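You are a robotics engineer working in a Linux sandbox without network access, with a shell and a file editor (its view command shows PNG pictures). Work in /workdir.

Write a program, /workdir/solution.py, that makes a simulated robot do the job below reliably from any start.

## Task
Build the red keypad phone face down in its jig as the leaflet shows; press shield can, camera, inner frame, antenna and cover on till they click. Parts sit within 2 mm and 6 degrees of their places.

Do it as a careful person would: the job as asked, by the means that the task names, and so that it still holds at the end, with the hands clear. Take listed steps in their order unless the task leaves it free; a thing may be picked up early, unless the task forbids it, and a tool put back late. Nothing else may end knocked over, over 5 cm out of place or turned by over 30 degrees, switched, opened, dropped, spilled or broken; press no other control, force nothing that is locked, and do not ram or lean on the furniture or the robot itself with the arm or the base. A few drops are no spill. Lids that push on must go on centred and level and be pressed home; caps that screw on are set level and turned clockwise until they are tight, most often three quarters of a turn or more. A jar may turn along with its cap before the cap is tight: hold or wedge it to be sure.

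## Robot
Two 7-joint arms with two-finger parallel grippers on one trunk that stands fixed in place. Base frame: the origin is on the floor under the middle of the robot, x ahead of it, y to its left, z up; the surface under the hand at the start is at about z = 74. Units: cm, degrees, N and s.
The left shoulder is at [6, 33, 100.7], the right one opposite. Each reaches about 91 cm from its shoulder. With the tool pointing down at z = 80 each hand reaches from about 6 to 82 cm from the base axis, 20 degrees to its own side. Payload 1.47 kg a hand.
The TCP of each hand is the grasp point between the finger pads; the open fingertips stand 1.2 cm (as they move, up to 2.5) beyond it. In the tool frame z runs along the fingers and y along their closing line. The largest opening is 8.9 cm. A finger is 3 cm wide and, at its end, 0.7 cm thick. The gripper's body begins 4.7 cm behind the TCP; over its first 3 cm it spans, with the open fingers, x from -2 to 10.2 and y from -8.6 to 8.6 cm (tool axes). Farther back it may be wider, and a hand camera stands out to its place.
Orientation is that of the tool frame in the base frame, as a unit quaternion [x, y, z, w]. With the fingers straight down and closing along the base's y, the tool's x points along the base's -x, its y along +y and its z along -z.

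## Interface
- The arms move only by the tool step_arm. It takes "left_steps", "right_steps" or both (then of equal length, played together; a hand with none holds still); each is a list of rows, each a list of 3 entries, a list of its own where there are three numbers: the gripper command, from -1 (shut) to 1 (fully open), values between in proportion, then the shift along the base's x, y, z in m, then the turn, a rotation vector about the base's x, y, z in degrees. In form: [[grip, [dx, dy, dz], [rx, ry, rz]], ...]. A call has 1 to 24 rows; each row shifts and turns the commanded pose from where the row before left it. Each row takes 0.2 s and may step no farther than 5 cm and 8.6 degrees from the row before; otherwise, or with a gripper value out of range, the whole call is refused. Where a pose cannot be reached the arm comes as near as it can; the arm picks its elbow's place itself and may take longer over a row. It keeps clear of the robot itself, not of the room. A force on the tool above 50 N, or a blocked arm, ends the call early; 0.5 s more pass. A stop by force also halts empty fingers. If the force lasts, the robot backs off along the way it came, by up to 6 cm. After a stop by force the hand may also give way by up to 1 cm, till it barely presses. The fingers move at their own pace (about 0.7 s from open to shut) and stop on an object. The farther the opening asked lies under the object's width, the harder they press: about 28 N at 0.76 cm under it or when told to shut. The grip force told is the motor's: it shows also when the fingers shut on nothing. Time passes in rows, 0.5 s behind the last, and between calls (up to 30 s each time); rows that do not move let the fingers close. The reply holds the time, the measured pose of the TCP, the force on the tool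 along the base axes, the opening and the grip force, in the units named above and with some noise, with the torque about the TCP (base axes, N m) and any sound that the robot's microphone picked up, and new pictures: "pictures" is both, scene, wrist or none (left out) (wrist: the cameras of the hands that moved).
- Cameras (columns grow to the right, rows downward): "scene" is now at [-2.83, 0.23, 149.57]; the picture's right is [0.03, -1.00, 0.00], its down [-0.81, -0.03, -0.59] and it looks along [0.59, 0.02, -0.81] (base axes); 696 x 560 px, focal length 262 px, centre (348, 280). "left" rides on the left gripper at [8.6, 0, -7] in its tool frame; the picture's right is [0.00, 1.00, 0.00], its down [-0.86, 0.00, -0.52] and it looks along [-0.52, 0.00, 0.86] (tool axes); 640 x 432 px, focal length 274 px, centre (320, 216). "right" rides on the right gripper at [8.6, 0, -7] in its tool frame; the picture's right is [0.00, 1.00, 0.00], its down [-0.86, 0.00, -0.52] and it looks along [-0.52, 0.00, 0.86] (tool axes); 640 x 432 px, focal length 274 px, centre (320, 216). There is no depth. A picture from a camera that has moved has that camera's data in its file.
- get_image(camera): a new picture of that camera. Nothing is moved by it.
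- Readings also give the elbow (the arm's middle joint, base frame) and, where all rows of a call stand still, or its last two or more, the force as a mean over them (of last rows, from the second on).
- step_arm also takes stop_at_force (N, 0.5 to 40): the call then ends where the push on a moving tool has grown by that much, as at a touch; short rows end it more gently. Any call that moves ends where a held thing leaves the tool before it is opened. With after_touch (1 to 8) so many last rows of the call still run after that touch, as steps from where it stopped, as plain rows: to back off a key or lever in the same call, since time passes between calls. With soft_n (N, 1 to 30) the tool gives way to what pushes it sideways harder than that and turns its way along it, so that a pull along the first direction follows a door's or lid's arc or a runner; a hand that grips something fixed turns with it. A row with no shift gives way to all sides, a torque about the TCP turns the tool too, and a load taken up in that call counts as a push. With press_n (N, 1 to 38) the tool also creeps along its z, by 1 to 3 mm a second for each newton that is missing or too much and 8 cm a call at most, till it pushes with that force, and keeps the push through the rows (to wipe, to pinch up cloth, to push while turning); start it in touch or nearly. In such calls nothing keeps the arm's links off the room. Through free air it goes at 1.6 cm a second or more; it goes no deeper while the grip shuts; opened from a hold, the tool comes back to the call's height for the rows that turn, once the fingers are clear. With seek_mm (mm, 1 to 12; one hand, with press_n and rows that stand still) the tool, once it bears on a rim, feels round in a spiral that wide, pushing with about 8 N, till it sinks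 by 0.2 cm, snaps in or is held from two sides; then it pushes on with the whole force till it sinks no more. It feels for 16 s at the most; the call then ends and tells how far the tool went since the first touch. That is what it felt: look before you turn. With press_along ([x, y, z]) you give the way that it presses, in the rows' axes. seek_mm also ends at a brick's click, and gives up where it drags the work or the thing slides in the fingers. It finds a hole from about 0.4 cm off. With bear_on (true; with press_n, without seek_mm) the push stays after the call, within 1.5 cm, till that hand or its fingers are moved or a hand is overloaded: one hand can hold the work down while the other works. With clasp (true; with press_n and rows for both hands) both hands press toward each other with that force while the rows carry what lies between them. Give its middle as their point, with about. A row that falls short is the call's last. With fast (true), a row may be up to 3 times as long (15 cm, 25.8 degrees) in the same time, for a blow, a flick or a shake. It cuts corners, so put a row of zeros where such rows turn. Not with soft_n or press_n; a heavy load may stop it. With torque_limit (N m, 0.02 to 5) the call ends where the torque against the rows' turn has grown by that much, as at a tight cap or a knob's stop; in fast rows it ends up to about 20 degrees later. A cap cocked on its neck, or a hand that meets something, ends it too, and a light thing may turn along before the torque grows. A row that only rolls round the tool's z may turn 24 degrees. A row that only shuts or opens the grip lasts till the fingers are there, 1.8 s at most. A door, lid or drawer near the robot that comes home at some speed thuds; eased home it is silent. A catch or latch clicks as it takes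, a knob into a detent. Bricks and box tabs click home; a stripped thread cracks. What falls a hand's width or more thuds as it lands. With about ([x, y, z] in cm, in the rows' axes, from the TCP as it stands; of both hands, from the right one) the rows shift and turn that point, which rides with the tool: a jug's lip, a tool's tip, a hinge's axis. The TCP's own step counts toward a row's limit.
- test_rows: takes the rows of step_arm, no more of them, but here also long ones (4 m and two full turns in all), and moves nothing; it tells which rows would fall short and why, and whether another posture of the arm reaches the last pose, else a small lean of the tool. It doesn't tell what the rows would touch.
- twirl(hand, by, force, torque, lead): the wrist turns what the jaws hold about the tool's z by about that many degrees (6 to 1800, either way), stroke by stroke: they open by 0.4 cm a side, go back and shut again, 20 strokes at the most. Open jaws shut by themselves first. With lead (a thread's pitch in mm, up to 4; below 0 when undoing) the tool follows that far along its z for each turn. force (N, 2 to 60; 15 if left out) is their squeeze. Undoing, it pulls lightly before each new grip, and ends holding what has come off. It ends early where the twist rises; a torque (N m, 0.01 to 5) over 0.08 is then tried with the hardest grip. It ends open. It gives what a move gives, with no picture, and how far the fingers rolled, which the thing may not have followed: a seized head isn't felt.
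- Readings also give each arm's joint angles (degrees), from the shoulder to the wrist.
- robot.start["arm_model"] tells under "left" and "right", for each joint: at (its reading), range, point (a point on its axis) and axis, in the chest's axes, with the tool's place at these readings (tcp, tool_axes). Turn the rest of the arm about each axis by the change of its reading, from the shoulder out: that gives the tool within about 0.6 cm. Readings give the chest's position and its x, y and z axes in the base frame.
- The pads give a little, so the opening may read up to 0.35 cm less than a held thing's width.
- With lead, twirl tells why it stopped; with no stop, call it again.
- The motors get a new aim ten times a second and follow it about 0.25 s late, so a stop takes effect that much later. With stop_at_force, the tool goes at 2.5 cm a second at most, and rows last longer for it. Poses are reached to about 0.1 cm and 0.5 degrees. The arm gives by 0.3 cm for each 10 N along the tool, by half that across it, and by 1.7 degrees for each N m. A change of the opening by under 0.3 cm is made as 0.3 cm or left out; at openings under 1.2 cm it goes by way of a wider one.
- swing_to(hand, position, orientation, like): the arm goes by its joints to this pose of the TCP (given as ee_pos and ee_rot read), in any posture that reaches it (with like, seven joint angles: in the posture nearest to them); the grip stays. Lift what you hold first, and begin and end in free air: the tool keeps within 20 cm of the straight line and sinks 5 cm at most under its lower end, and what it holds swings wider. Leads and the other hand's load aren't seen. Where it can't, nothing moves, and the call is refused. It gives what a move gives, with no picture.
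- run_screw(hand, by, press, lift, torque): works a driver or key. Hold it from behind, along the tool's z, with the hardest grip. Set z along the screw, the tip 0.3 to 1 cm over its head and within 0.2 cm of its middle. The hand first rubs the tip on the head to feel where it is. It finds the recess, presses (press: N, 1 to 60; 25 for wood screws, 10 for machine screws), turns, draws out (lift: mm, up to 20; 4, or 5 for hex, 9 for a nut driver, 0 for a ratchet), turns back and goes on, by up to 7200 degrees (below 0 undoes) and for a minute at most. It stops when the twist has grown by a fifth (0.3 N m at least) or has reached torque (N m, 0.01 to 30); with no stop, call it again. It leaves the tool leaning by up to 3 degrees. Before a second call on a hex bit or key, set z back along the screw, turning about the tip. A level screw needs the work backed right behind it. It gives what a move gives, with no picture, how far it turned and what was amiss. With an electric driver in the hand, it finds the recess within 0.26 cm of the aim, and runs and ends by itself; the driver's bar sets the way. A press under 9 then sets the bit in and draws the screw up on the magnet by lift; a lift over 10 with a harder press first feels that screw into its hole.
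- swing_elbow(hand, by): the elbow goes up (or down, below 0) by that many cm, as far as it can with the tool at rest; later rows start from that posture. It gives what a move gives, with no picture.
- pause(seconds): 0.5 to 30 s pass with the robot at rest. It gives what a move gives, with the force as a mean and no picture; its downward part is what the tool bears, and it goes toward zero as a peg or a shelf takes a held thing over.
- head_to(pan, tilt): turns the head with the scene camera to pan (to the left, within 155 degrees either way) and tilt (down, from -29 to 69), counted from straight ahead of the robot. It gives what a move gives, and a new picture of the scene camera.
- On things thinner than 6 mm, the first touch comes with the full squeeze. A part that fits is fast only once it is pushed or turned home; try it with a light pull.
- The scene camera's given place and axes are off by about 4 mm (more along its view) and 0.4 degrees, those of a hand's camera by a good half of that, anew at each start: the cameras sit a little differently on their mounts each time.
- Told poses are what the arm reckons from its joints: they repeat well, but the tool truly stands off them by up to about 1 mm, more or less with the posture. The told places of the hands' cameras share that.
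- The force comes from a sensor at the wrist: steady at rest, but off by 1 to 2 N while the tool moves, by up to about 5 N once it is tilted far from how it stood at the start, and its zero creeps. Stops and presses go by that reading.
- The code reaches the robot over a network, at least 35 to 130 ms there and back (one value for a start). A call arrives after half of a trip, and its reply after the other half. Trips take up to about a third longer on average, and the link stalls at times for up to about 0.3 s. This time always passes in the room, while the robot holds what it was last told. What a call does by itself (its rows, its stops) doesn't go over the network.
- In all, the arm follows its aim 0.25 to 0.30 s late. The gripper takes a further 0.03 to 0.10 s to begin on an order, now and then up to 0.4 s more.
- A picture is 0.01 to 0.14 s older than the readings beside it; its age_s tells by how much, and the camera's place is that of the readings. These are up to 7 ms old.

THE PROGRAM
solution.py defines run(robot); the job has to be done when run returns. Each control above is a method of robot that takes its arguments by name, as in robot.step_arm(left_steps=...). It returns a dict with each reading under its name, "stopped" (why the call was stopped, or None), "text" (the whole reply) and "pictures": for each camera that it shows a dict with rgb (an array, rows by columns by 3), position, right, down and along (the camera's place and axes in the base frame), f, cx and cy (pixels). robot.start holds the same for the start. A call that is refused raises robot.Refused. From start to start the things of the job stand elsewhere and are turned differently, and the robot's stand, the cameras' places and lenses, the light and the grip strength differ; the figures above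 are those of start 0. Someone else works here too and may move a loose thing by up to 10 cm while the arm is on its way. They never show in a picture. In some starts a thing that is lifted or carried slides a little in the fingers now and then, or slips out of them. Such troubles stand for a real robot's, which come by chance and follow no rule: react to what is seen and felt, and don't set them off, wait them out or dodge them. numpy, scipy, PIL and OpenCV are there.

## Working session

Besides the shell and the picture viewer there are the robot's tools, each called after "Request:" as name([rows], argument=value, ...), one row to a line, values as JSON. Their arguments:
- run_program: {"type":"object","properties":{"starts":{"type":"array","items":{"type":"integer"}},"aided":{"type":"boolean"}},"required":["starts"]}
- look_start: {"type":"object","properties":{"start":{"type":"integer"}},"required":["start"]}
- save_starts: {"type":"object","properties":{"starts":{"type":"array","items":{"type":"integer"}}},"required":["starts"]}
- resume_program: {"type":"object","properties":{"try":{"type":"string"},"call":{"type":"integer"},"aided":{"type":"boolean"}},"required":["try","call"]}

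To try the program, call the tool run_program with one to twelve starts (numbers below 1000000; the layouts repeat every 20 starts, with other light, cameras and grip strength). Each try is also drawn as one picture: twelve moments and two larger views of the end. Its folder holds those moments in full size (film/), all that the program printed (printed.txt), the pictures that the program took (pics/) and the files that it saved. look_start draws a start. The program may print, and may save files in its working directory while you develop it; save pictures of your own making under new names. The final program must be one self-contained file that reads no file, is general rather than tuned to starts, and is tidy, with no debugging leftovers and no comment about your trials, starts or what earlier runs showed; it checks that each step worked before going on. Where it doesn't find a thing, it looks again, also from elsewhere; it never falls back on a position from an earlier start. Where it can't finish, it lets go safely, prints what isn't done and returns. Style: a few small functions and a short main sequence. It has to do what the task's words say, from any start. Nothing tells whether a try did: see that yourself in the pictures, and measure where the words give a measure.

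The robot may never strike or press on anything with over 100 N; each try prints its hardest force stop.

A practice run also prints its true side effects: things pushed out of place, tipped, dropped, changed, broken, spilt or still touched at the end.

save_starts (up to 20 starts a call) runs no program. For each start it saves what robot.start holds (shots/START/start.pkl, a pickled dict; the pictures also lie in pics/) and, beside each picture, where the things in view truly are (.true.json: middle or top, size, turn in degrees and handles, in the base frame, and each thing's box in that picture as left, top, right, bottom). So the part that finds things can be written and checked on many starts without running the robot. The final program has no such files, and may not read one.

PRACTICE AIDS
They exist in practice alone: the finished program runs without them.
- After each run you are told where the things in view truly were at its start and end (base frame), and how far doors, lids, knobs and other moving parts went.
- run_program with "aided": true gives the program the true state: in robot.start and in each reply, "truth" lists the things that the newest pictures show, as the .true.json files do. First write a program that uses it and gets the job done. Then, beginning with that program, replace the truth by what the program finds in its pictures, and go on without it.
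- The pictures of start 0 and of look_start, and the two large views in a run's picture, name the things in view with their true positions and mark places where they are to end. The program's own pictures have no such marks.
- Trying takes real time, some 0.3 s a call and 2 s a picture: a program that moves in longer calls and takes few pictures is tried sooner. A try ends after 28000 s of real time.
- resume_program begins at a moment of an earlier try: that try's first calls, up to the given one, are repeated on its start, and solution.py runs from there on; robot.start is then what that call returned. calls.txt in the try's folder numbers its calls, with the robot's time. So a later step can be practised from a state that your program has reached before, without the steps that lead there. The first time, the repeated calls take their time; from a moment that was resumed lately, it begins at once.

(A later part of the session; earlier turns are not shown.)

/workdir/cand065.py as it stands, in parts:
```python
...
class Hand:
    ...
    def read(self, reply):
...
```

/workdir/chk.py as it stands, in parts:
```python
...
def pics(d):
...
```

View /workdir/v/m1.png

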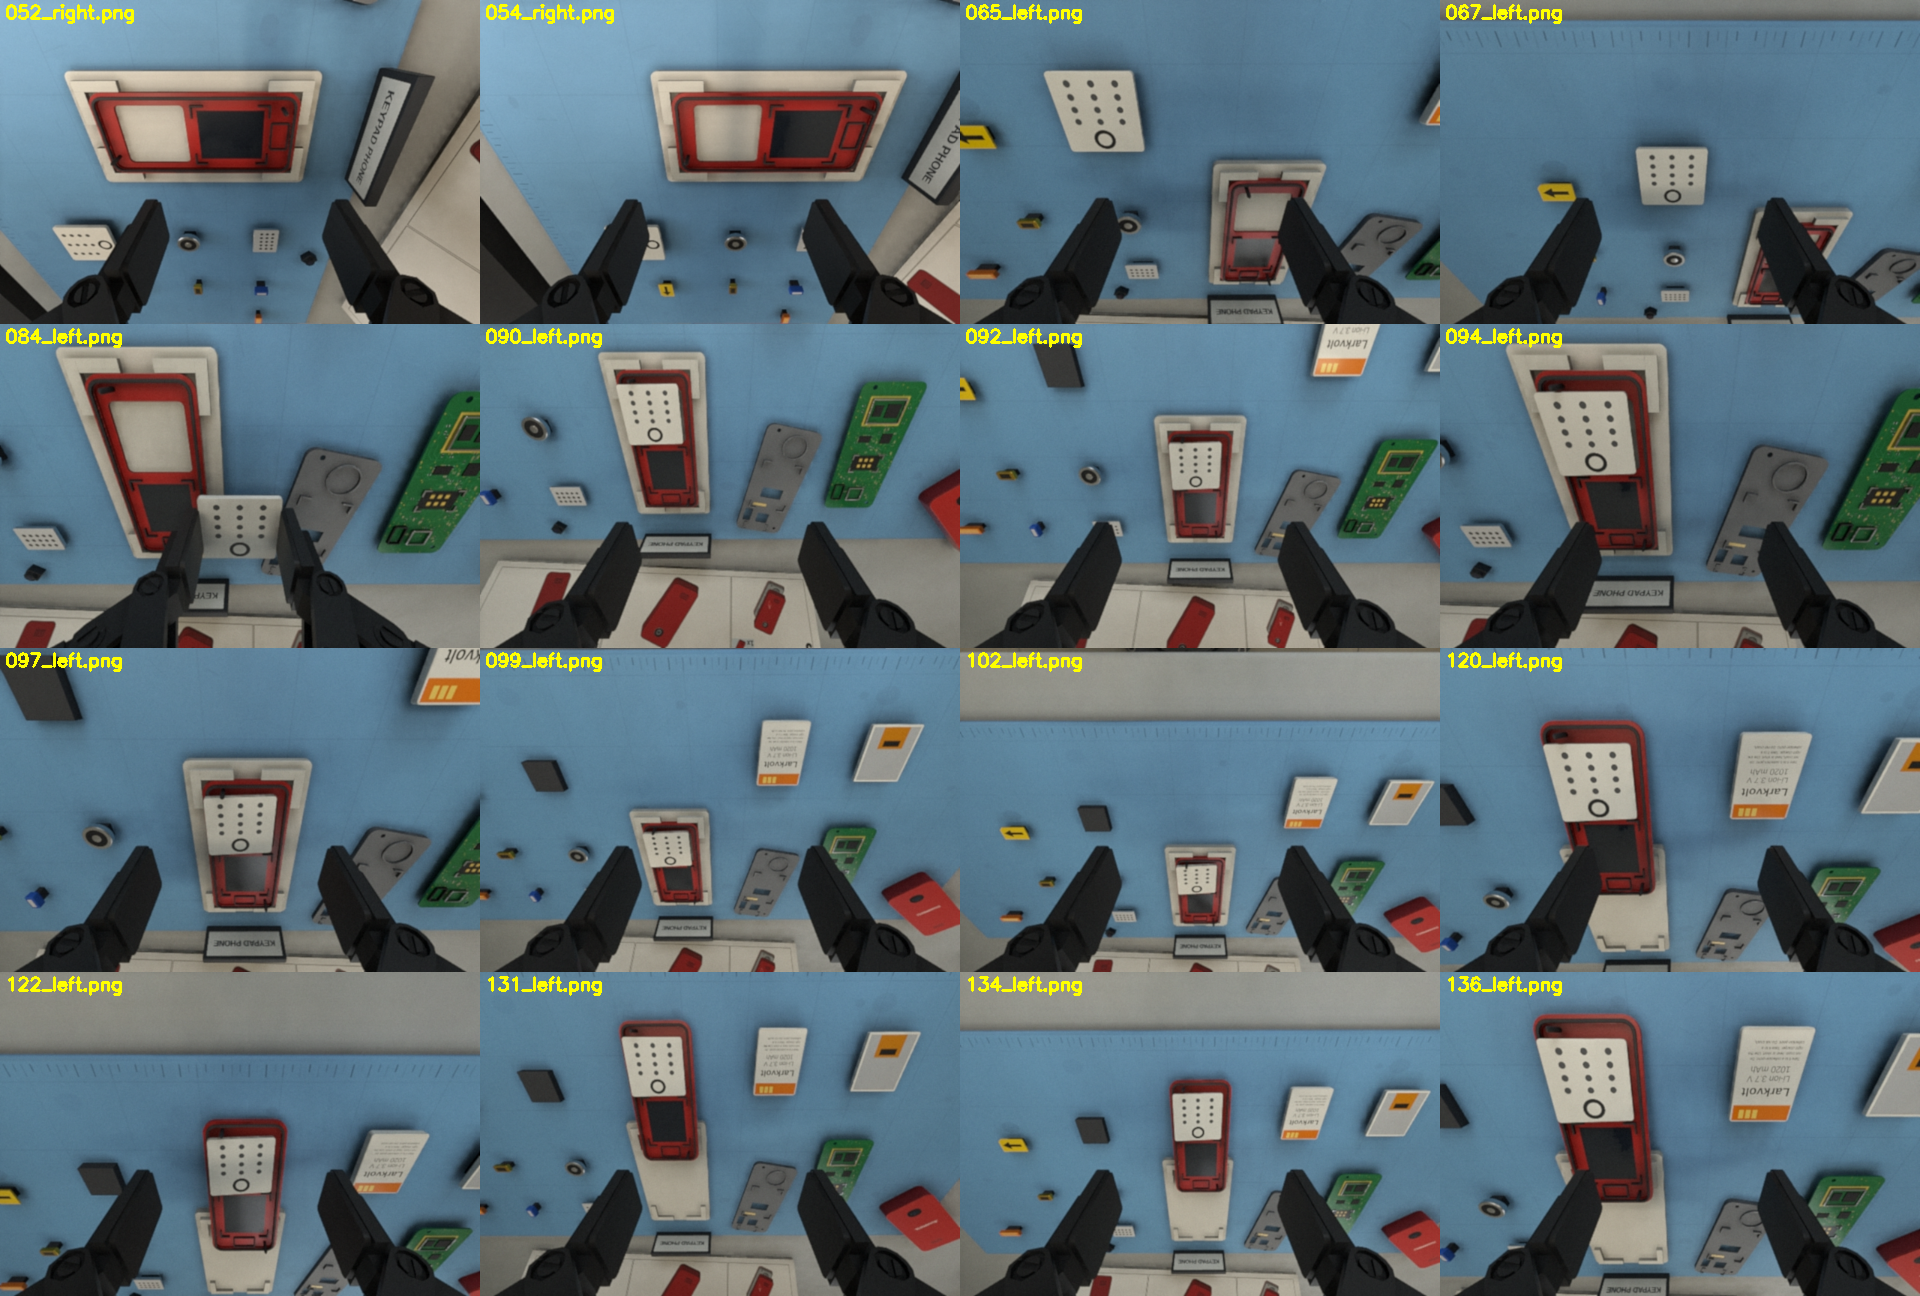

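```bash
cd /workdir; ls; ls src; cat chk.py; python chk.py 065; cat src/g_*.py | head -80
```

```text
build.py
cal0.py
cal1.py
cal_l.npy
cal_r.npy
cal_tmp.py
cand064.py
cand065.py
chaos.py
chaos2.py
chaos3.py
chaos4.py
chaos5.py
chk.py
chk2.py
cs.py
d2.pkl
dd.py
dev.py
dl.py
dv.py
e1.py
e2.py
ed.py
exp1.py
exp10.py
exp11.py
exp12.py
exp2.py
exp3.py
exp4.py
exp5.py
exp6.py
exp7.py
exp8.py
exp9.py
expA.py
expB.py
expC.py
expD.py
expE.py
expF.py
expG.py
expH.py
exp_tmp.py
expc.py
expd.py
fs.py
fs2.py
good_dev029.py
good_dev048.py
ld.py
lg.py
lib0.py
lk.py
mkres.py
mo.py
mont.py
o0.txt
o1.txt
og.py
og2.py
pics
plan.py
poses2.pkl
ref.py
ref2.py
ref3.py
res.py
runs
shots
sm.py
solution.py
src
src_old014
src_old016
src_old029
src_old036
src_old048
src_old060
src_old064
src_old065
st.py
start0
t1.py
t10.py
t11.py
t12.py
t13.py
t14.py
t15.py
t16.py
t17.py
t18.py
t19.py
t2.py
t20.py
t21.py
t22.py
t23.py
t24.py
t25.py
t26.py
t27.py
t3.py
t4.py
t5.py
t6.py
t7.py
t8.py
t9.py
tb.py
truth.py
v
vw.py
a_shapes.py
b_models.py
c_vision.py
c_wfind.py
d_hand.py
e_bench.py
f_steps.py
f_tbad.py
f_tput.py
g_main.py
import sys,glob,json,cv2,numpy as np
def pics(d):
    out=[]
    for f in sorted(glob.glob(d+'/pics/*.json'),key=lambda f:int(f.split('/')[-1].split('_')[0])):
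        if 'scene' in f or 'true' in f: continue
        j=json.load(open(f)); R=np.c_[j['right'],j['down'],j['along']]
        # tool axes from the camera's
        z=-0.516*R[:,1]+0.857*R[:,2]; x=-0.857*R[:,1]-0.516*R[:,2]
        out.append((f[:-4]+'png',j,R,np.array(j['position'])-8.6*x+7*z))
    return out
def top(p,ph,z,s=30):
    f,j,R,_=p; xs=np.arange(7.2,-7.2,-1/s); ys=np.arange(3.4,-3.4,-1/s)
    P=np.stack(np.meshgrid(ph[1]+ys,ph[0]+xs),-1)[...,::-1]; P=np.dstack([P,np.full(P.shape[:2],z)])
    L=(P-j['position'])@R; uv=(j['f']*L[...,:2]/L[...,2:]+[j['cx']-.5,j['cy']-.5]).astype('f4')
    return cv2.remap(cv2.imread(f),uv[...,0],uv[...,1],cv2.INTER_CUBIC)
rows=[[],[],[],[]]
for d in sorted(glob.glob('runs/%s_start*'%sys.argv[1]),key=lambda d:int(d.split('start')[1])):
    P=pics(d); ph=P[-1][3]
    def last(dx,dy,z,tol=.12):
        c=[p for p in P if np.hypot(p[3][0]-ph[0]-dx,p[3][1]-ph[1]-dy)<.6 and abs(p[3][2]-z)<tol]
        return c[-1] if c else P[0]
    z0=ph[2]-5-.73-.49-.52
    for row,(dx,dy,h) in zip(rows,((5.22,0,.39),(3.9,-1.7,.52+.61),(0,0,.52+.49+.52),(0,0,.52+.49+.73))):
        im=top(last(dx,dy,z0+5+h,.14 if dx else .09),ph,z0+h-.15); cv2.putText(im,d.split('start')[1],(3,16),0,.6,(0,255,255),2); row.append(im)
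n=len(rows[0])
for k,(a,b) in enumerate(((0,n//2),(n//2,n))):
    cv2.imwrite('v/chk%d.png'%k,np.vstack([np.hstack(r[a:b]) for r in rows[:3]]))
cv2.imwrite('v/chk2.png',np.vstack([np.hstack(rows[3][:n//2]),np.hstack(rows[3][n//2:])]))


def seat(bench, step):
    """Strokes the part until it looks and feels seated, and presses it on if it has to click."""
    hand, before, in_vain = bench.active, None, 0
    for strokes in range(10):
        off = inspect(bench, step)
        height = touch_top(bench, step, off)
        log('FEEL %.2f' % height)  #dev
        if height < -0.15:
            raise Trouble('it was not felt in its place')
        highest, farthest = (0.18, 0.4) if step.clicks else (0.06, 0.25)
        done = height < highest + min(0.01 * strokes, 0.02) and apart(off, np.eye(4)) < farthest
        if done and step.clicks:
            done = press_home(hand) or (strokes > 0 and height < 0.05)
            height = hand.tip_height() - step.shape.crest - bench.seat_of(step)[2, 3]
            log('after %.2f' % height)  #dev
        if not done:
            in_vain = in_vain + 1 if before is not None and apart(off, before) < 0.12 else 0
            stroke(bench, step, off, in_vain)
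        hand.move(raised(hand.place, 1.5), stride=0.7)
        if done:
            hand.phone = raised(hand.phone, np.clip(height / 2, -0.015, 0.015))
            return
        before = off
    raise Trouble('it did not go into its seat')


def lies_at_seat(bench, step, part):
    off = inv(bench.seat_of(step)) @ grasp_for(bench, step, part)[0]
    return np.linalg.norm(off[:2, 3]) < 0.4 and abs(yaw_of(off)) < 8


def install(bench, step):
    """Fetches a part and seats it. After a mishap it looks for the part again, first under the hand."""
    views, places, bench.bad_places = bench.first_views, [], []
    for hand in bench.hands:
        hand.heard = ''
    for _ in range(12):
        try:
            part = find(bench, step, bench.candidates(step.shape, views))
            again = times_at(part, places)
            places.append(part)
            if again % 2 or not lies_at_seat(bench, step, part):
                if tilt_of(part) > 6 or apart(part, places[0]) > 1 or again > 1:
                    part = find(bench, step, [rescue(bench, step, part, home=places[0])])
                put(bench.active, step, aim(bench, step, pick(bench, step, part)))
            seat(bench, step)
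            bench.seats[step.name] = bench.seats[step.base] @ flat(step.seat)
            return
        except Trouble as trouble:
            print(f'{step.name}: {trouble}')
            log('TROUBLE', trouble)  #dev
            bench.active.let_go()
            views = bench.stereo(flat((*bench.active.place[:2, 3], TABLE + 12)))
    raise Trouble('it could not be put in')


def leave(bench):
    """Lets go, slides the job board back if it was drawn near, and takes the hands away."""
    for hand in bench.hands:
        hand.let_go()
    if bench.drawn_from:
        slide_board(bench, bench.active.phone, bench.drawn_from)
    for hand in bench.hands:
        hand.park()


def run(robot):
    robot = Spy(robot)  #dev
    bench, to_do = Bench(robot), list(STEPS)
    try:
        find_phone(bench)
        while to_do:
            log('=====', to_do[0].name, round(time.time() - DEV['t0']))  #dev
            install(bench, to_do[0])
            to_do.pop(0)
        print('The phone is built.')
    except (Trouble, robot.Refused) as trouble:
        print(f'Stopped at the {to_do[0].name}: {trouble}. Not put in:', ', '.join(step.name for step in to_do))
```

```bash
cd /workdir; grep -n "" src/f_steps.py | sed -n 1,60p; grep -ln "drop\|DROP" *.py | head -30
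```

```text
1:
2:
3:# ---------------------------------------------------------------- picking a part up
4:
5:
6:def width_of(step):
7:    return step.shape.size[0 if step.turn else 1]
8:
9:
10:def grasp_for(bench, step, part):
11:    """One of the part's poses that look the same and the hand's pose in its frame: those that suit the wrist."""
12:    hand, seat = bench.active, bench.seat_of(step)
13:    height = finger_length(width_of(step)) - step.depth
14:    ways = [(part @ flat((0, 0, 0), turn), flat((*step.offset, height), step.turn + flip))
15:            for turn in range(0, 360, step.shape.symmetry or 10) for flip in (0, 180)]
16:    return min(ways, key=lambda way: 1.1 * hand.strain(way[0] @ way[1]) + hand.strain(seat @ way[1]))
17:
18:
19:def pick(bench, step, part):
20:    """Takes the part, after letting it find its middle between the jaws. Returns its pose in the hand."""
21:    hand, width = bench.active, width_of(step)
22:    if tilt_of(part) > 15:
23:        raise Trouble('it does not lie level')
24:    part, grasp = grasp_for(bench, step, part)
25:    hand.opening = width + 0.7
26:    hand.travel(raised(part @ grasp, 1.5))
27:    if hand.lower(part @ grasp):
28:        log('   TOUCHED', fmt(inv(part @ grasp) @ hand.place))  #dev
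29:        hand.settle(raised(at_least(part @ grasp, hand.place[2, 3]), 0.08), within=0.03, tries=3)
30:        hand.lower(part @ grasp)
31:    else:
32:        hand.settle(part @ grasp, within=0.03, tries=5)
33:    if hand.tip_height() > part[2, 3] - LEAST_DEPTH:
34:        raise Trouble('something is in the way of the fingers')
35:    held = inv(hand.place) @ part
36:    hand.squeeze(width)
37:    hand.grip(width + 0.4)
38:    hand.lift(width)
39:    return held
40:
41:
42:def fit_loose(shape, start, views):
43:    """The pose of a loose part at whatever height and either way round, and the share of edges that agree.
44:    If it does not seem to lie level, it is tried leaning to every side."""
45:    def best(starts, span, tilt):
46:        spread = (0.5, 0.5, 0.5, tilt, tilt, 5 * bool(shape.symmetry))
47:        return max((fit(shape, start, views, spread, span=span)[:2] for start in starts), key=lambda result: result[1])
48:
49:    def both_ways(place):
50:        return [place @ flat((0, 0, 0), turn) for turn in (0, 180)[:1 + (shape.symmetry == 360)]]
51:
52:    tilt = 4 * (shape.size.max() > 8)
53:    level = best(both_ways(best([raised(start, z) for z in (-0.4, 0.3)], 10, tilt)[0]), 2, tilt)
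54:    if level[1] > 0.8:
55:        return level
56:    pitch, roll = np.minimum(np.degrees(1 / shape.size), 13)
57:    leans = [(0, 0, 0)] + [turn for k in (-2, -1, 1, 2) for turn in ((k * roll, 0, 0), (0, k * pitch, 0))]
58:    leaning = best([place for lean in leans for place in both_ways(start @ pose(turn=lean))], 12, 8)
59:    for _ in range(2):
60:        leaning = best(both_ways(leaning[0]), 4, 8)
cand064.py
cand065.py
chaos.py
chaos2.py
chaos3.py
chaos4.py
chaos5.py
cs.py
dd.py
dl.py
exp1.py
exp2.py
exp3.py
expB.py
good_dev048.py
solution.py
t20.py
```

```bash
cd /workdir; cat dev.py; echo ------; cat chaos5.py; echo -----; cat res.py; echo ----; cat mkres.py; echo -----; cat expH.py; echo ----; cat t27.py | head -40; echo; sed -n 1,200p src/f_tput.py | grep -n "#dev"
```

```text
import time
np.set_printoptions(precision=2,suppress=True,linewidth=200)
TRUE={'keymat':'white keymat','screen':'small screen','earpiece':'gold earpiece','main board':'green main board','shield can':'shield can','camera':'square camera','sim card':'yellow sim card','motor':'blue vibration motor','inner frame':'grey inner frame','antenna':'orange antenna','loudspeaker':'round loudspeaker','battery':'white battery pack','cover':'red battery cover','shell':'red face shell'}
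DEV=dict(n=0,calls=0,truth={},t0=time.time(),err=0,rng=None)
def fmt(P): return '[%.2f %.2f %.2f|%.1f %.1f %.1f]'%(*P[:3,3],*turn_of(P))
def notes(r): return [l[:70] for l in r['text'].split('\n') if l.startswith(('heard','stopped'))] or ''
def log(*a):
    with open('log.txt','a') as f: print('%4d'%DEV['calls'],*a,file=f)
def truth(name):
    t=DEV['truth'].get(TRUE[name])
    return '' if t is None else 'T%s y%d t%d %s'%(t['centre'],(t['yaw']+270)%360-180,t['tilt'],t['foot_top_z'])
def show(tag,shape,place,views):
    cv2.imwrite('o%04d_%s.jpg'%(DEV['calls'],tag.replace(' ','_')),np.hstack([overlay(shape,place,v,360) for v in views])[...,::-1])
def ERR(step):
    e=DEV['err']
    if not e: return np.eye(4)
    E=flat((*DEV['rng'].uniform(-e,e,2),0)); log('err',fmt(E)); return E
class Spy:
    def __init__(self,robot):
        self.robot=robot; self.start=robot.start; self.Refused=robot.Refused
        DEV['rng']=np.random.default_rng(int(abs(robot.start['left_ee_pos'][0]*1000)))
    def __getattr__(self,name):
        def call(**k):
            r=getattr(self.robot,name)(**k); DEV['calls']+=1
            if r.get('truth') and r.get('pictures'): DEV['truth']={t['name']:t for t in r['truth']}
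            if 'heard' in r['text']: log('   heard',notes(r))
            return r
        return call
def show_route(room,best):
    im=cv2.cvtColor(np.clip(room*120,0,255).astype('u1'),cv2.COLOR_GRAY2BGR); im=cv2.resize(im,None,fx=3,fy=3,interpolation=cv2.INTER_NEAREST)
    for leg,c in zip(best,((0,0,255),(0,160,0))):
        for at in leg[0]: cv2.circle(im,(int((at.real*4+room.shape[1]/2)*3),int((at.imag*4+room.shape[0]/2)*3)),2,c,-1)
    cv2.imwrite('o%04d_route.jpg'%DEV['calls'],im.transpose(1,0,2)[::-1,::-1])
------

class Done(Exception): pass
CH=dict(dropped=True,home={},real=True)
_pick,_aim,_find,_lies=pick,aim,find,lies_at_seat
def pick(bench,step,part):
    CH['home'].setdefault(step.name,part); return _pick(bench,step,part)
def lies_at_seat(*a): return CH['real'] and _lies(*a)
def find(*a):
    if DEV['calls']>CH.get('limit',1e9): raise TimeoutError
    return _find(*a)
def aim(bench,step,held):
    hand=bench.active; rng=DEV['rng']
    if CH['real']: return _aim(bench,step,held)
    if CH['dropped']:
        spot=CH['home'][step.name]
        turns=[flat((0,0,0),yaw_of(spot)-yaw_of(held)+f) for f in (0,180)]
        lay_down(hand,held,spot,min(turns,key=lambda t:hand.strain(pose(spot[:3,3])@t))); raise Done
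    CH['dropped']=True
    size=step.shape.size; side=rng.choice([-1,1])
    at=(rng.uniform(-5,5)*(1 if size[0]<8 else .6),side*rng.uniform(3.4,4.2),0)
    above=raised(hand.phone@flat(at,rng.uniform(-20,20))@inv(held),rng.uniform(3,4.2))
    hand.travel(above); hand.held_width=0; hand.grip(hand.gap+.8)
    log('DROP',np.array(at))
    raise Trouble('dropped')
def run(robot):
    robot=Spy(robot); bench=Bench(robot); find_phone(bench); S={s.name:s for s in STEPS}; rng=DEV['rng']
    early=False
    if early: plan=list(rng.permutation(['keymat','screen','earpiece','main board']))*2
    else:
        bench.seats['main board']=np.eye(4)
        plan=['sim card']*3
        for s in STEPS: bench.seats[s.name]=bench.seats[s.base]@flat(s.seat)
    CH['real']=False; bad=set()
    for name in plan:
        if name in bad or DEV['calls']>130: continue
        log('=====',name,round(time.time()-DEV['t0'])); CH['dropped']=False; CH['limit']=250
        try: install(bench,S[name])
        except Done: log('OK',name)
        except (Trouble,TimeoutError) as e: log('FAILED',name,e,truth(name)); bad.add(name); bench.active.let_go()
-----

import re
def restore(robot,run,upto,side):
    def parse(s):
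        v=[float(x) for x in re.findall(r'-?\d+\.\d+',s)]; return pose(v[:3],v[3:6])
    b=Bench(robot); hands=b.hands
    for h in hands:
        l=CAL[run][h.side].split('['); h.phone=parse(l[1]); h.mount=parse(l[2]); h.opening=h.gap
    b.active=hands[side=='right']; b.mat=hands[0].phone[:3,3]-(4,0,0); b.stands={}; b.first_views=[]
    for s in STEPS:
        if s.name==upto: return b,s
        b.seats[s.name]=b.seats[s.base]@flat(s.seat)
----
import glob,sys,os
CAL={f.split('/')[1]:{s:[l.strip() for l in open(f) if ' cal '+s in l][-1] for s in('left','right')} for f in glob.glob('runs/%s/log.txt'%sys.argv[1])}
open('cal_tmp.py','w').write('\nCAL=%r\n'%CAL); os.system('python build.py g dev.py res.py cal_tmp.py '+sys.argv[2])
-----

def run(robot):
    robot=Spy(robot); bench=Bench(robot); find_phone(bench); S={s.name:s for s in STEPS}; rng=DEV['rng']
    for s in STEPS: bench.seats[s.name]=bench.seats[s.base]@flat(s.seat)
    for name,n in [('shield can',2),('antenna',int(rng.integers(1,4))),('motor',int(rng.integers(1,4))),('loudspeaker',2),('earpiece',int(rng.integers(1,3)))]:
        step=S[name]; shape=SHAPES[name]
        log('=====',name,n,round(time.time()-DEV['t0']))
        try:
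            home=part=find(bench,step,bench.candidates(shape,bench.first_views)); held=pick(bench,step,part); hand=bench.active
            spot=flat((*(hand.phone@pose((-rng.uniform(11,16),rng.uniform(-3,3),0)))[:2,3],MAT_TOP-shape.low[2]))
            lying=tumbled(step)[0]
            yaw=yaw_of(held); turn=min([flat((0,0,0),(0 if name=='motor' else 90)-yaw+f) for f in (0,180)],key=lambda t:hand.strain(pose(spot[:3,3])@t))
            lay_down(hand,held,spot,turn)
            for q in range(n): roll_over(hand,lying.shape,spot)
            views=bench.stereo(flat((*spot[:2,3],TABLE+12))); log('ROLLED',truth(name))
            for a in range(3):
                try: part=find(bench,step,bench.candidates(shape,views)); log('FOUND',fmt(part),truth(name)); break
                except Trouble as e:
                    log('TROUBLE',e); bench.active.let_go(); views=bench.stereo(flat((*bench.active.place[:2,3],TABLE+12)))
            else: raise Trouble('no')
            held=pick(bench,step,part); hand=bench.active
            turns=[flat((0,0,0),yaw_of(home)-yaw_of(held)+f) for f in (0,180)]
            lay_down(hand,held,home,min(turns,key=lambda t:hand.strain(pose(home[:3,3])@t))); log('OK',name)
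        except Trouble as e:
            log('FAILED',name,e,truth(name)); bench.active.let_go()
    leave(bench)
----
from dd import *
from multiprocessing import Pool
S=SHAPES['camera']
D=[(a,b,c,d,e,[unpack(v) for v in f],g) for a,b,c,d,e,f,g in pickle.load(open('/tmp/blocks.pkl','rb'))]
def one(k):
    run,c,P,T,phone,vs,start=D[k]; on=way_off_mat(phone,start)[0]<-1.8
    block,share=fit_block(S,start,vs,on); s='t%3d %.2f '%(tilt_of(block),share)
    if on and tilt_of(block)<10: start=block
    elif share>.5 and (not on or fit_loose(S,start,vs)[1]<.63): return s+'stand up'
    p,sh=fit_loose(S,start,vs); return s+'upright %.2f %s'%(sh,(p[:3,3]-T[0]).round(2) if T else '')
with Pool(6) as pool:
    for k,r in enumerate(pool.map(one,range(len(D)))): print(k,r)

14:    log('  base', fmt(inv(hand.phone @ bench.seats[step.base]) @ base), '%.2f' % share)  #dev
15:    if share < 0.6: show('base ' + step.name, SHAPES[step.base], base, views)  #dev
27:    log('held', fmt(inv(held) @ seen), '%.2f' % share); show('held ' + step.name, shape, seen, [view.from_hand() for view in views])  #dev
41:    log('down', '%.2f' % height, (hand.place - target)[:2, 3])  #dev
44:        log('SEEK', (hand.place - target)[:3, 3])  #dev
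63:    show('seat ' + step.name, shape, part, views)  #dev
66:    log('LOOK', fmt(inv(bench.seat_of(step)) @ part), '%.2f' % share, truth(step.name))  #dev
92:    log('STROKE', in_vain, way[:2], '%.2f' % (hand.tip_height() - shape.crest - bench.seat_of(step)[2, 3]))  #dev
103:            log('press', force, '%.2f' % hand.tip_height())  #dev
```

View /workdir/v/chk0.png

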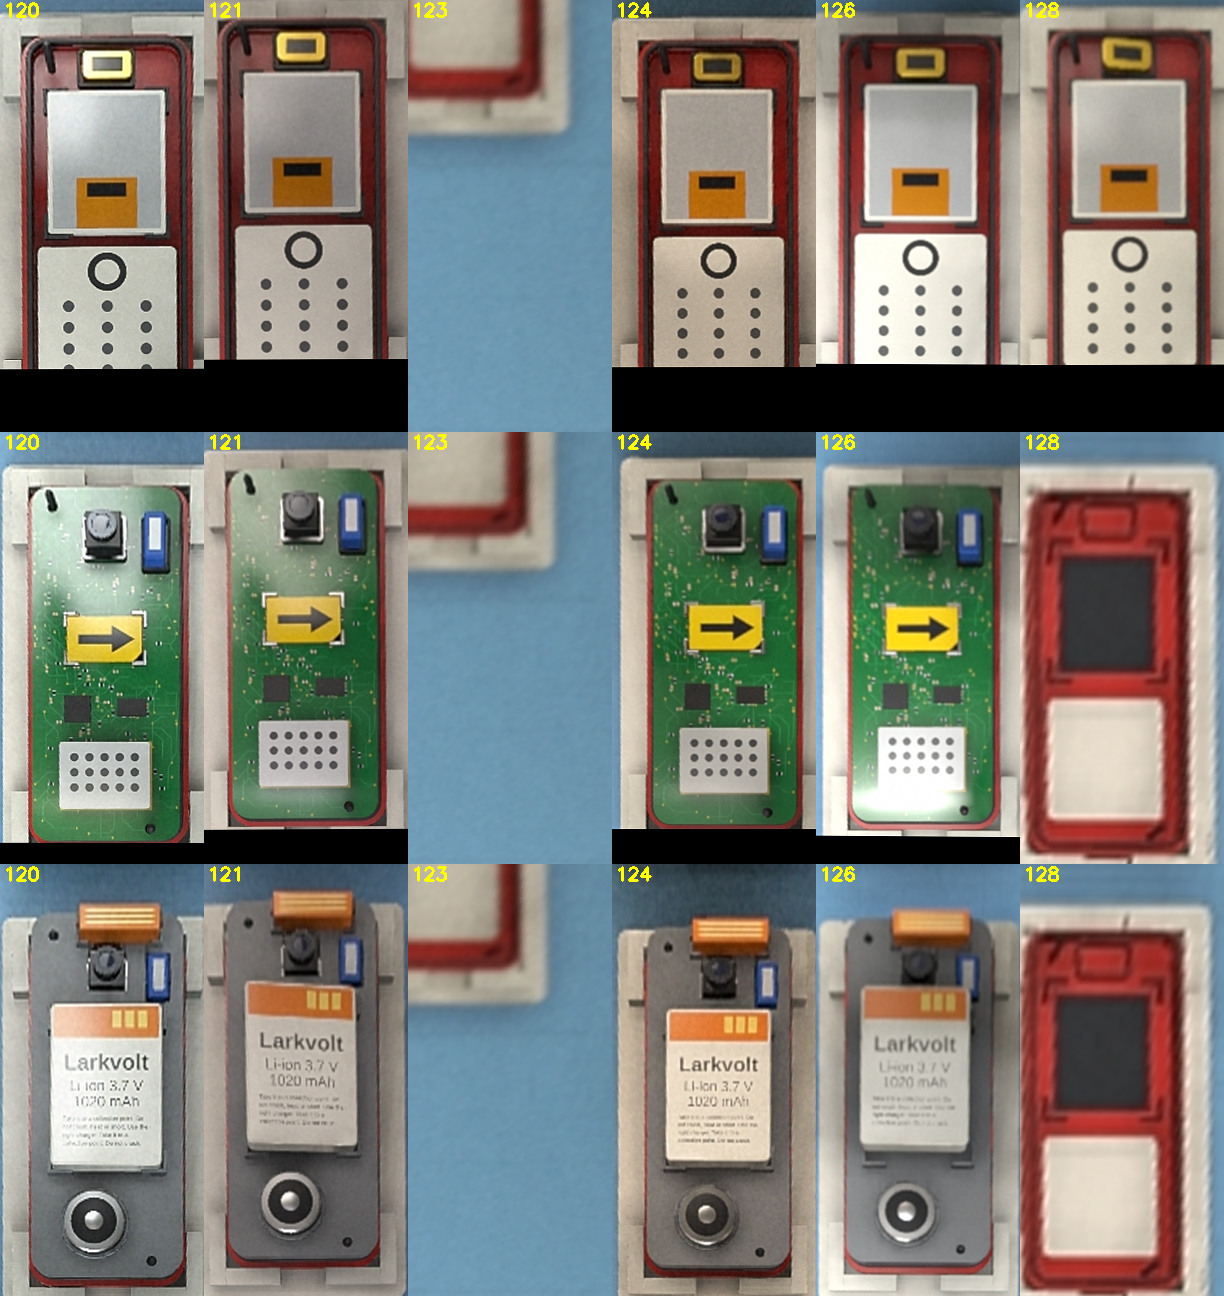

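View /workdir/v/chk1.png

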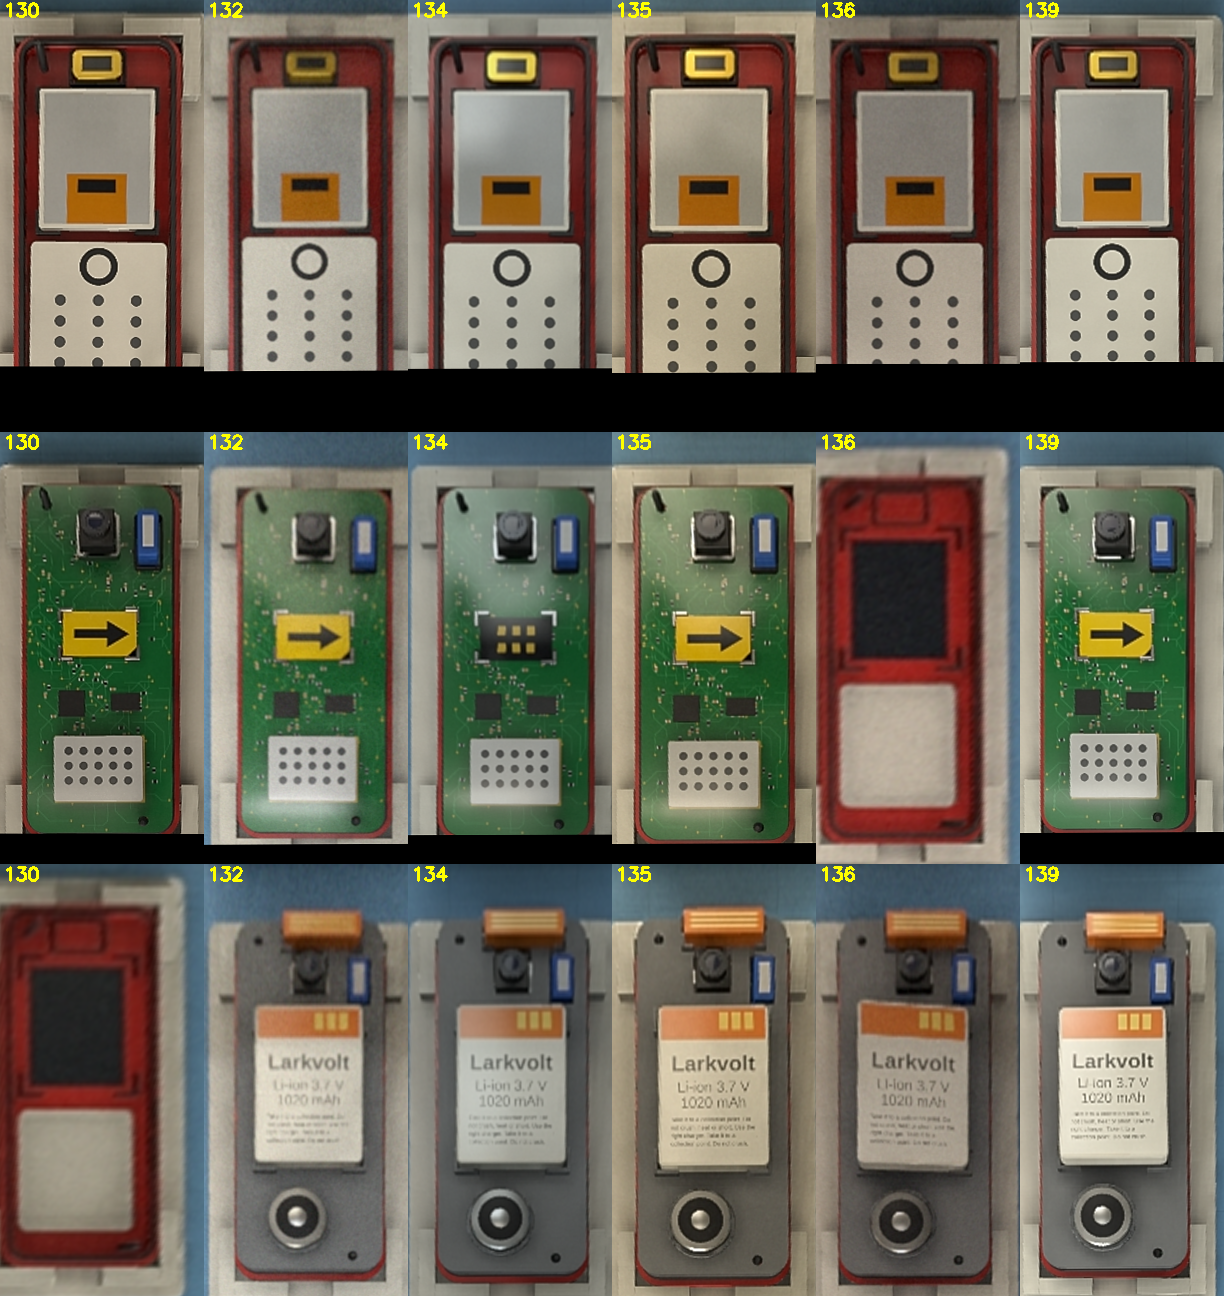

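View /workdir/v/chk2.png

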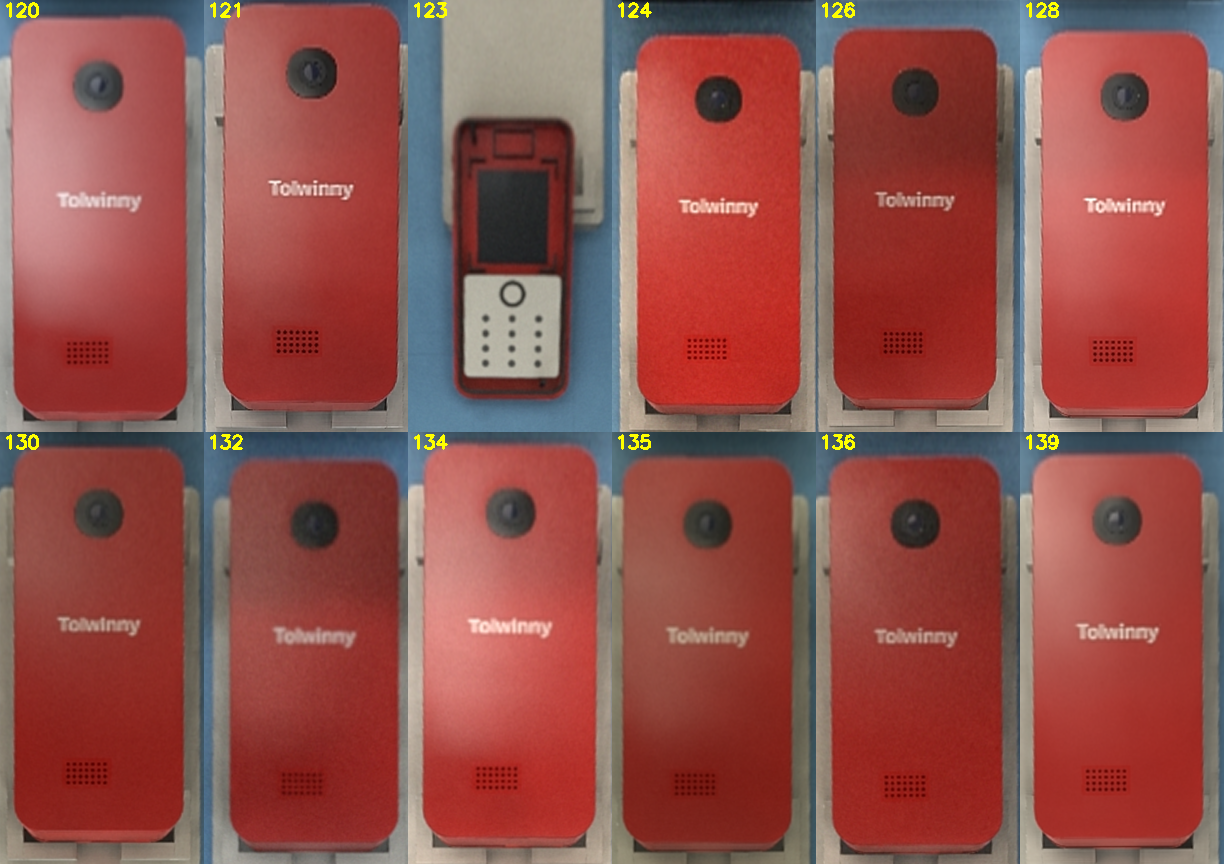

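```bash
cd /workdir; cat > lst.py <<'E'
import sys,glob,json,numpy as np
sys.argv=sys.argv
exec(open('chk.py').read().split('def top')[0])
P=pics(sys.argv[1]); ph=P[-1][3]
for p in P:
    print(p[0].split('/')[-1][:-4],(p[3]-ph).round(1),end=' | ')
E
python lst.py runs/065_start134
```

```text
000_left [-6.8 18.  26.5] | 000_right [ -1.5 -12.2  25.7] | 008_left [-13.3  19.1  10.9] | 011_left [ 1.8 19.3 11. ] | 016_right [-13.3 -18.7  10.9] | 018_right [  1.7 -18.8  10.8] | 021_right [ 0.1 -4.  -1.4] | 023_right [ 0.1  3.9 -1.4] | 025_right [ 4.1 -0.1 -1.5] | 028_right [ 3.1 -3.1 -1.4] | 031_right [-2.9 -3.1 -1.4] | 042_left [-0.1  4.1 -1.2] | 044_left [-0.1 -3.9 -1.2] | 047_left [ 4.   0.1 -1.1] | 049_left [ 2.9  3.1 -1.1] | 052_left [-3.2  3.1 -1.1] | 063_right [ -6.6 -15.6  -1.9] | 065_right [-11.  -10.5  -1.8] | 088_right [ 1.5 -4.9 -1.9] | 090_right [-2.9  0.1 -1.9] | 109_right [ 1.5 -4.9 -1.5] | 111_right [-3.1  0.1 -1.6] | 119_right [ 1.5 -4.8 -1.5] | 121_right [-3.   0.1 -1.5] | 129_right [-17.9  14.   -1.8] | 131_right [-12.8  18.5  -1.9] | 152_right [-3.2 -4.5 -1.9] | 154_right [ 1.9  0.  -2. ] | 181_right [ 6.5 -4.9 -1.4] | 183_right [ 2.   0.1 -1.4] | 191_right [ 6.5 -4.9 -1.4] | 193_right [ 2.   0.1 -1.4] | 200_right [  2.3 -23.6  -1.6] | 202_right [ -2.2 -18.5  -1.6] | 217_right [ 9.7 -4.9 -1.6] | 220_right [ 5.1  0.1 -1.7] | 244_right [ 9.6 -4.9 -1.3] | 247_right [ 5.1  0.1 -1.3] | 255_left [ 5.  23.2 -2. ] | 258_left [ 0.4 18.4 -2.2] | 273_left [ 4.5  5.  -1.7] | 275_left [-0.   0.1 -1.8] | 286_left [ 4.5  5.  -1.2] | 289_left [ 0.   0.1 -1.1] | 297_right [  9.2 -15.7  -1.7] | 299_right [  4.8 -10.6  -1.7] | 315_right [ 0.5 -4.9 -1.2] | 317_right [-4.   0.1 -1.3] | 329_right [ 0.6 -4.9 -0.9] | 331_right [-4.   0.2 -0.9] | 341_right [-16.7  -7.7  -1.4] | 343_right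 [-21.4  -2.7  -1.5] | 345_right [-9.5 -5.   3.2] | 347_right [-14.1   0.2   3.3] | 365_right [-9.4 -4.9 -1.9] | 367_right [-13.9   0.1  -1.9] | 370_right [-9.6 -4.8  3.2] | 372_right [-14.    0.1   3.3] | 390_right [-9.4 -4.9 -1.8] | 392_right [-13.9   0.1  -1.9] | 406_right [ 8.6 -4.9 -1. ] | 409_right [ 4.   0.2 -0.9] | 438_right [ 8.5 -4.9 -0.6] | 440_right [ 3.9  0.1 -0.6] | 449_right [ -5.1 -24.   -2. ] | 451_right [ -9.6 -19.1  -2. ] | 470_right [ 5.3 -4.9 -1.4] | 472_right [ 0.8  0.  -1.4] | 488_right [ 5.1 -5.  -1.1] | 490_right [ 0.6 -0.  -1.1] | 496_right [ -0.2 -23.6  -1.4] | 498_right [  4.8 -19.2  -1.5] | 515_right [-1.2 -6.8 -1. ] | 517_right [ 3.8 -2.2 -1. ] | 536_right [ 8.3 -6.6 -0.6] | 538_right [ 3.9 -1.6 -0.6] | 544_right [ 4.6  5.2 -1.7] | 546_right [ 0.2 10.2 -1.8] | 563_right [ 4.4 -4.9 -1.2] | 565_right [-0.1  0.  -1.1] | 581_right [ 4.4 -4.9 -0.7] | 583_right [-0.3  0.  -0.7] | 593_right [  9.4 -31.1  -1.6] | 595_right [  4.8 -26.1  -1.6] | 611_right [ 9.8 -5.1 -0.6] | 613_right [ 5.2 -0.2 -0.5] | 626_right [ 9.7 -5.3 -0.2] | 628_right [ 5.3 -0.2 -0.3] | 637_right [  2.3 -15.4  -1.5] | 639_right [ -2.1 -10.4  -1.6] | 655_right [-0.  -4.5 -0.5] | 657_right [-4.5  0.5 -0.5] | 675_right [-0.  -4.5 -0.3] | 677_right [-4.5  0.5 -0.3] | 683_right [-8.4  5.1 -1.6] | 685_right [-12.9  10.1  -1.5] | 703_right [ 4.3 -5.  -0.6] | 705_right [-0.2  0.  -0.5] | 716_right [ 4.4 -4.9 -0.2] | 718_right [-0.2  0.1 -0.2] | 727_left [ 5.6 34.  -1.1] | 729_left [ 2.6 28.  -1. ] | 743_left [ 4.5  5.  -0.9] | 745_left [-0.1  0.1 -0.9] | 755_left [4.4 5.1 0.1] | 757_left [0. 0. 0.] | 
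```

```bash
cd /workdir; cat > mont2.py <<'E'
import sys,cv2,numpy as np,glob
d=sys.argv[1]; out=sys.argv[2]; ids=sys.argv[3:]
ims=[]
for i in ids:
    f=sorted(glob.glob(f'{d}/pics/{int(i):03d}_*.png'))[0]
    im=cv2.imread(f); cv2.putText(im,f.split('/')[-1],(5,18),0,0.6,(0,255,255),2); ims.append(im)
while len(ims)%3: ims.append(ims[0]*0)
cv2.imwrite(out,np.vstack([np.hstack(ims[i:i+3]) for i in range(0,len(ims),3)]))
E
python mont2.py runs/065_start134 v/m1.png 470 472 488 490 496 515 536 538 563
```

```text
(no output)
```

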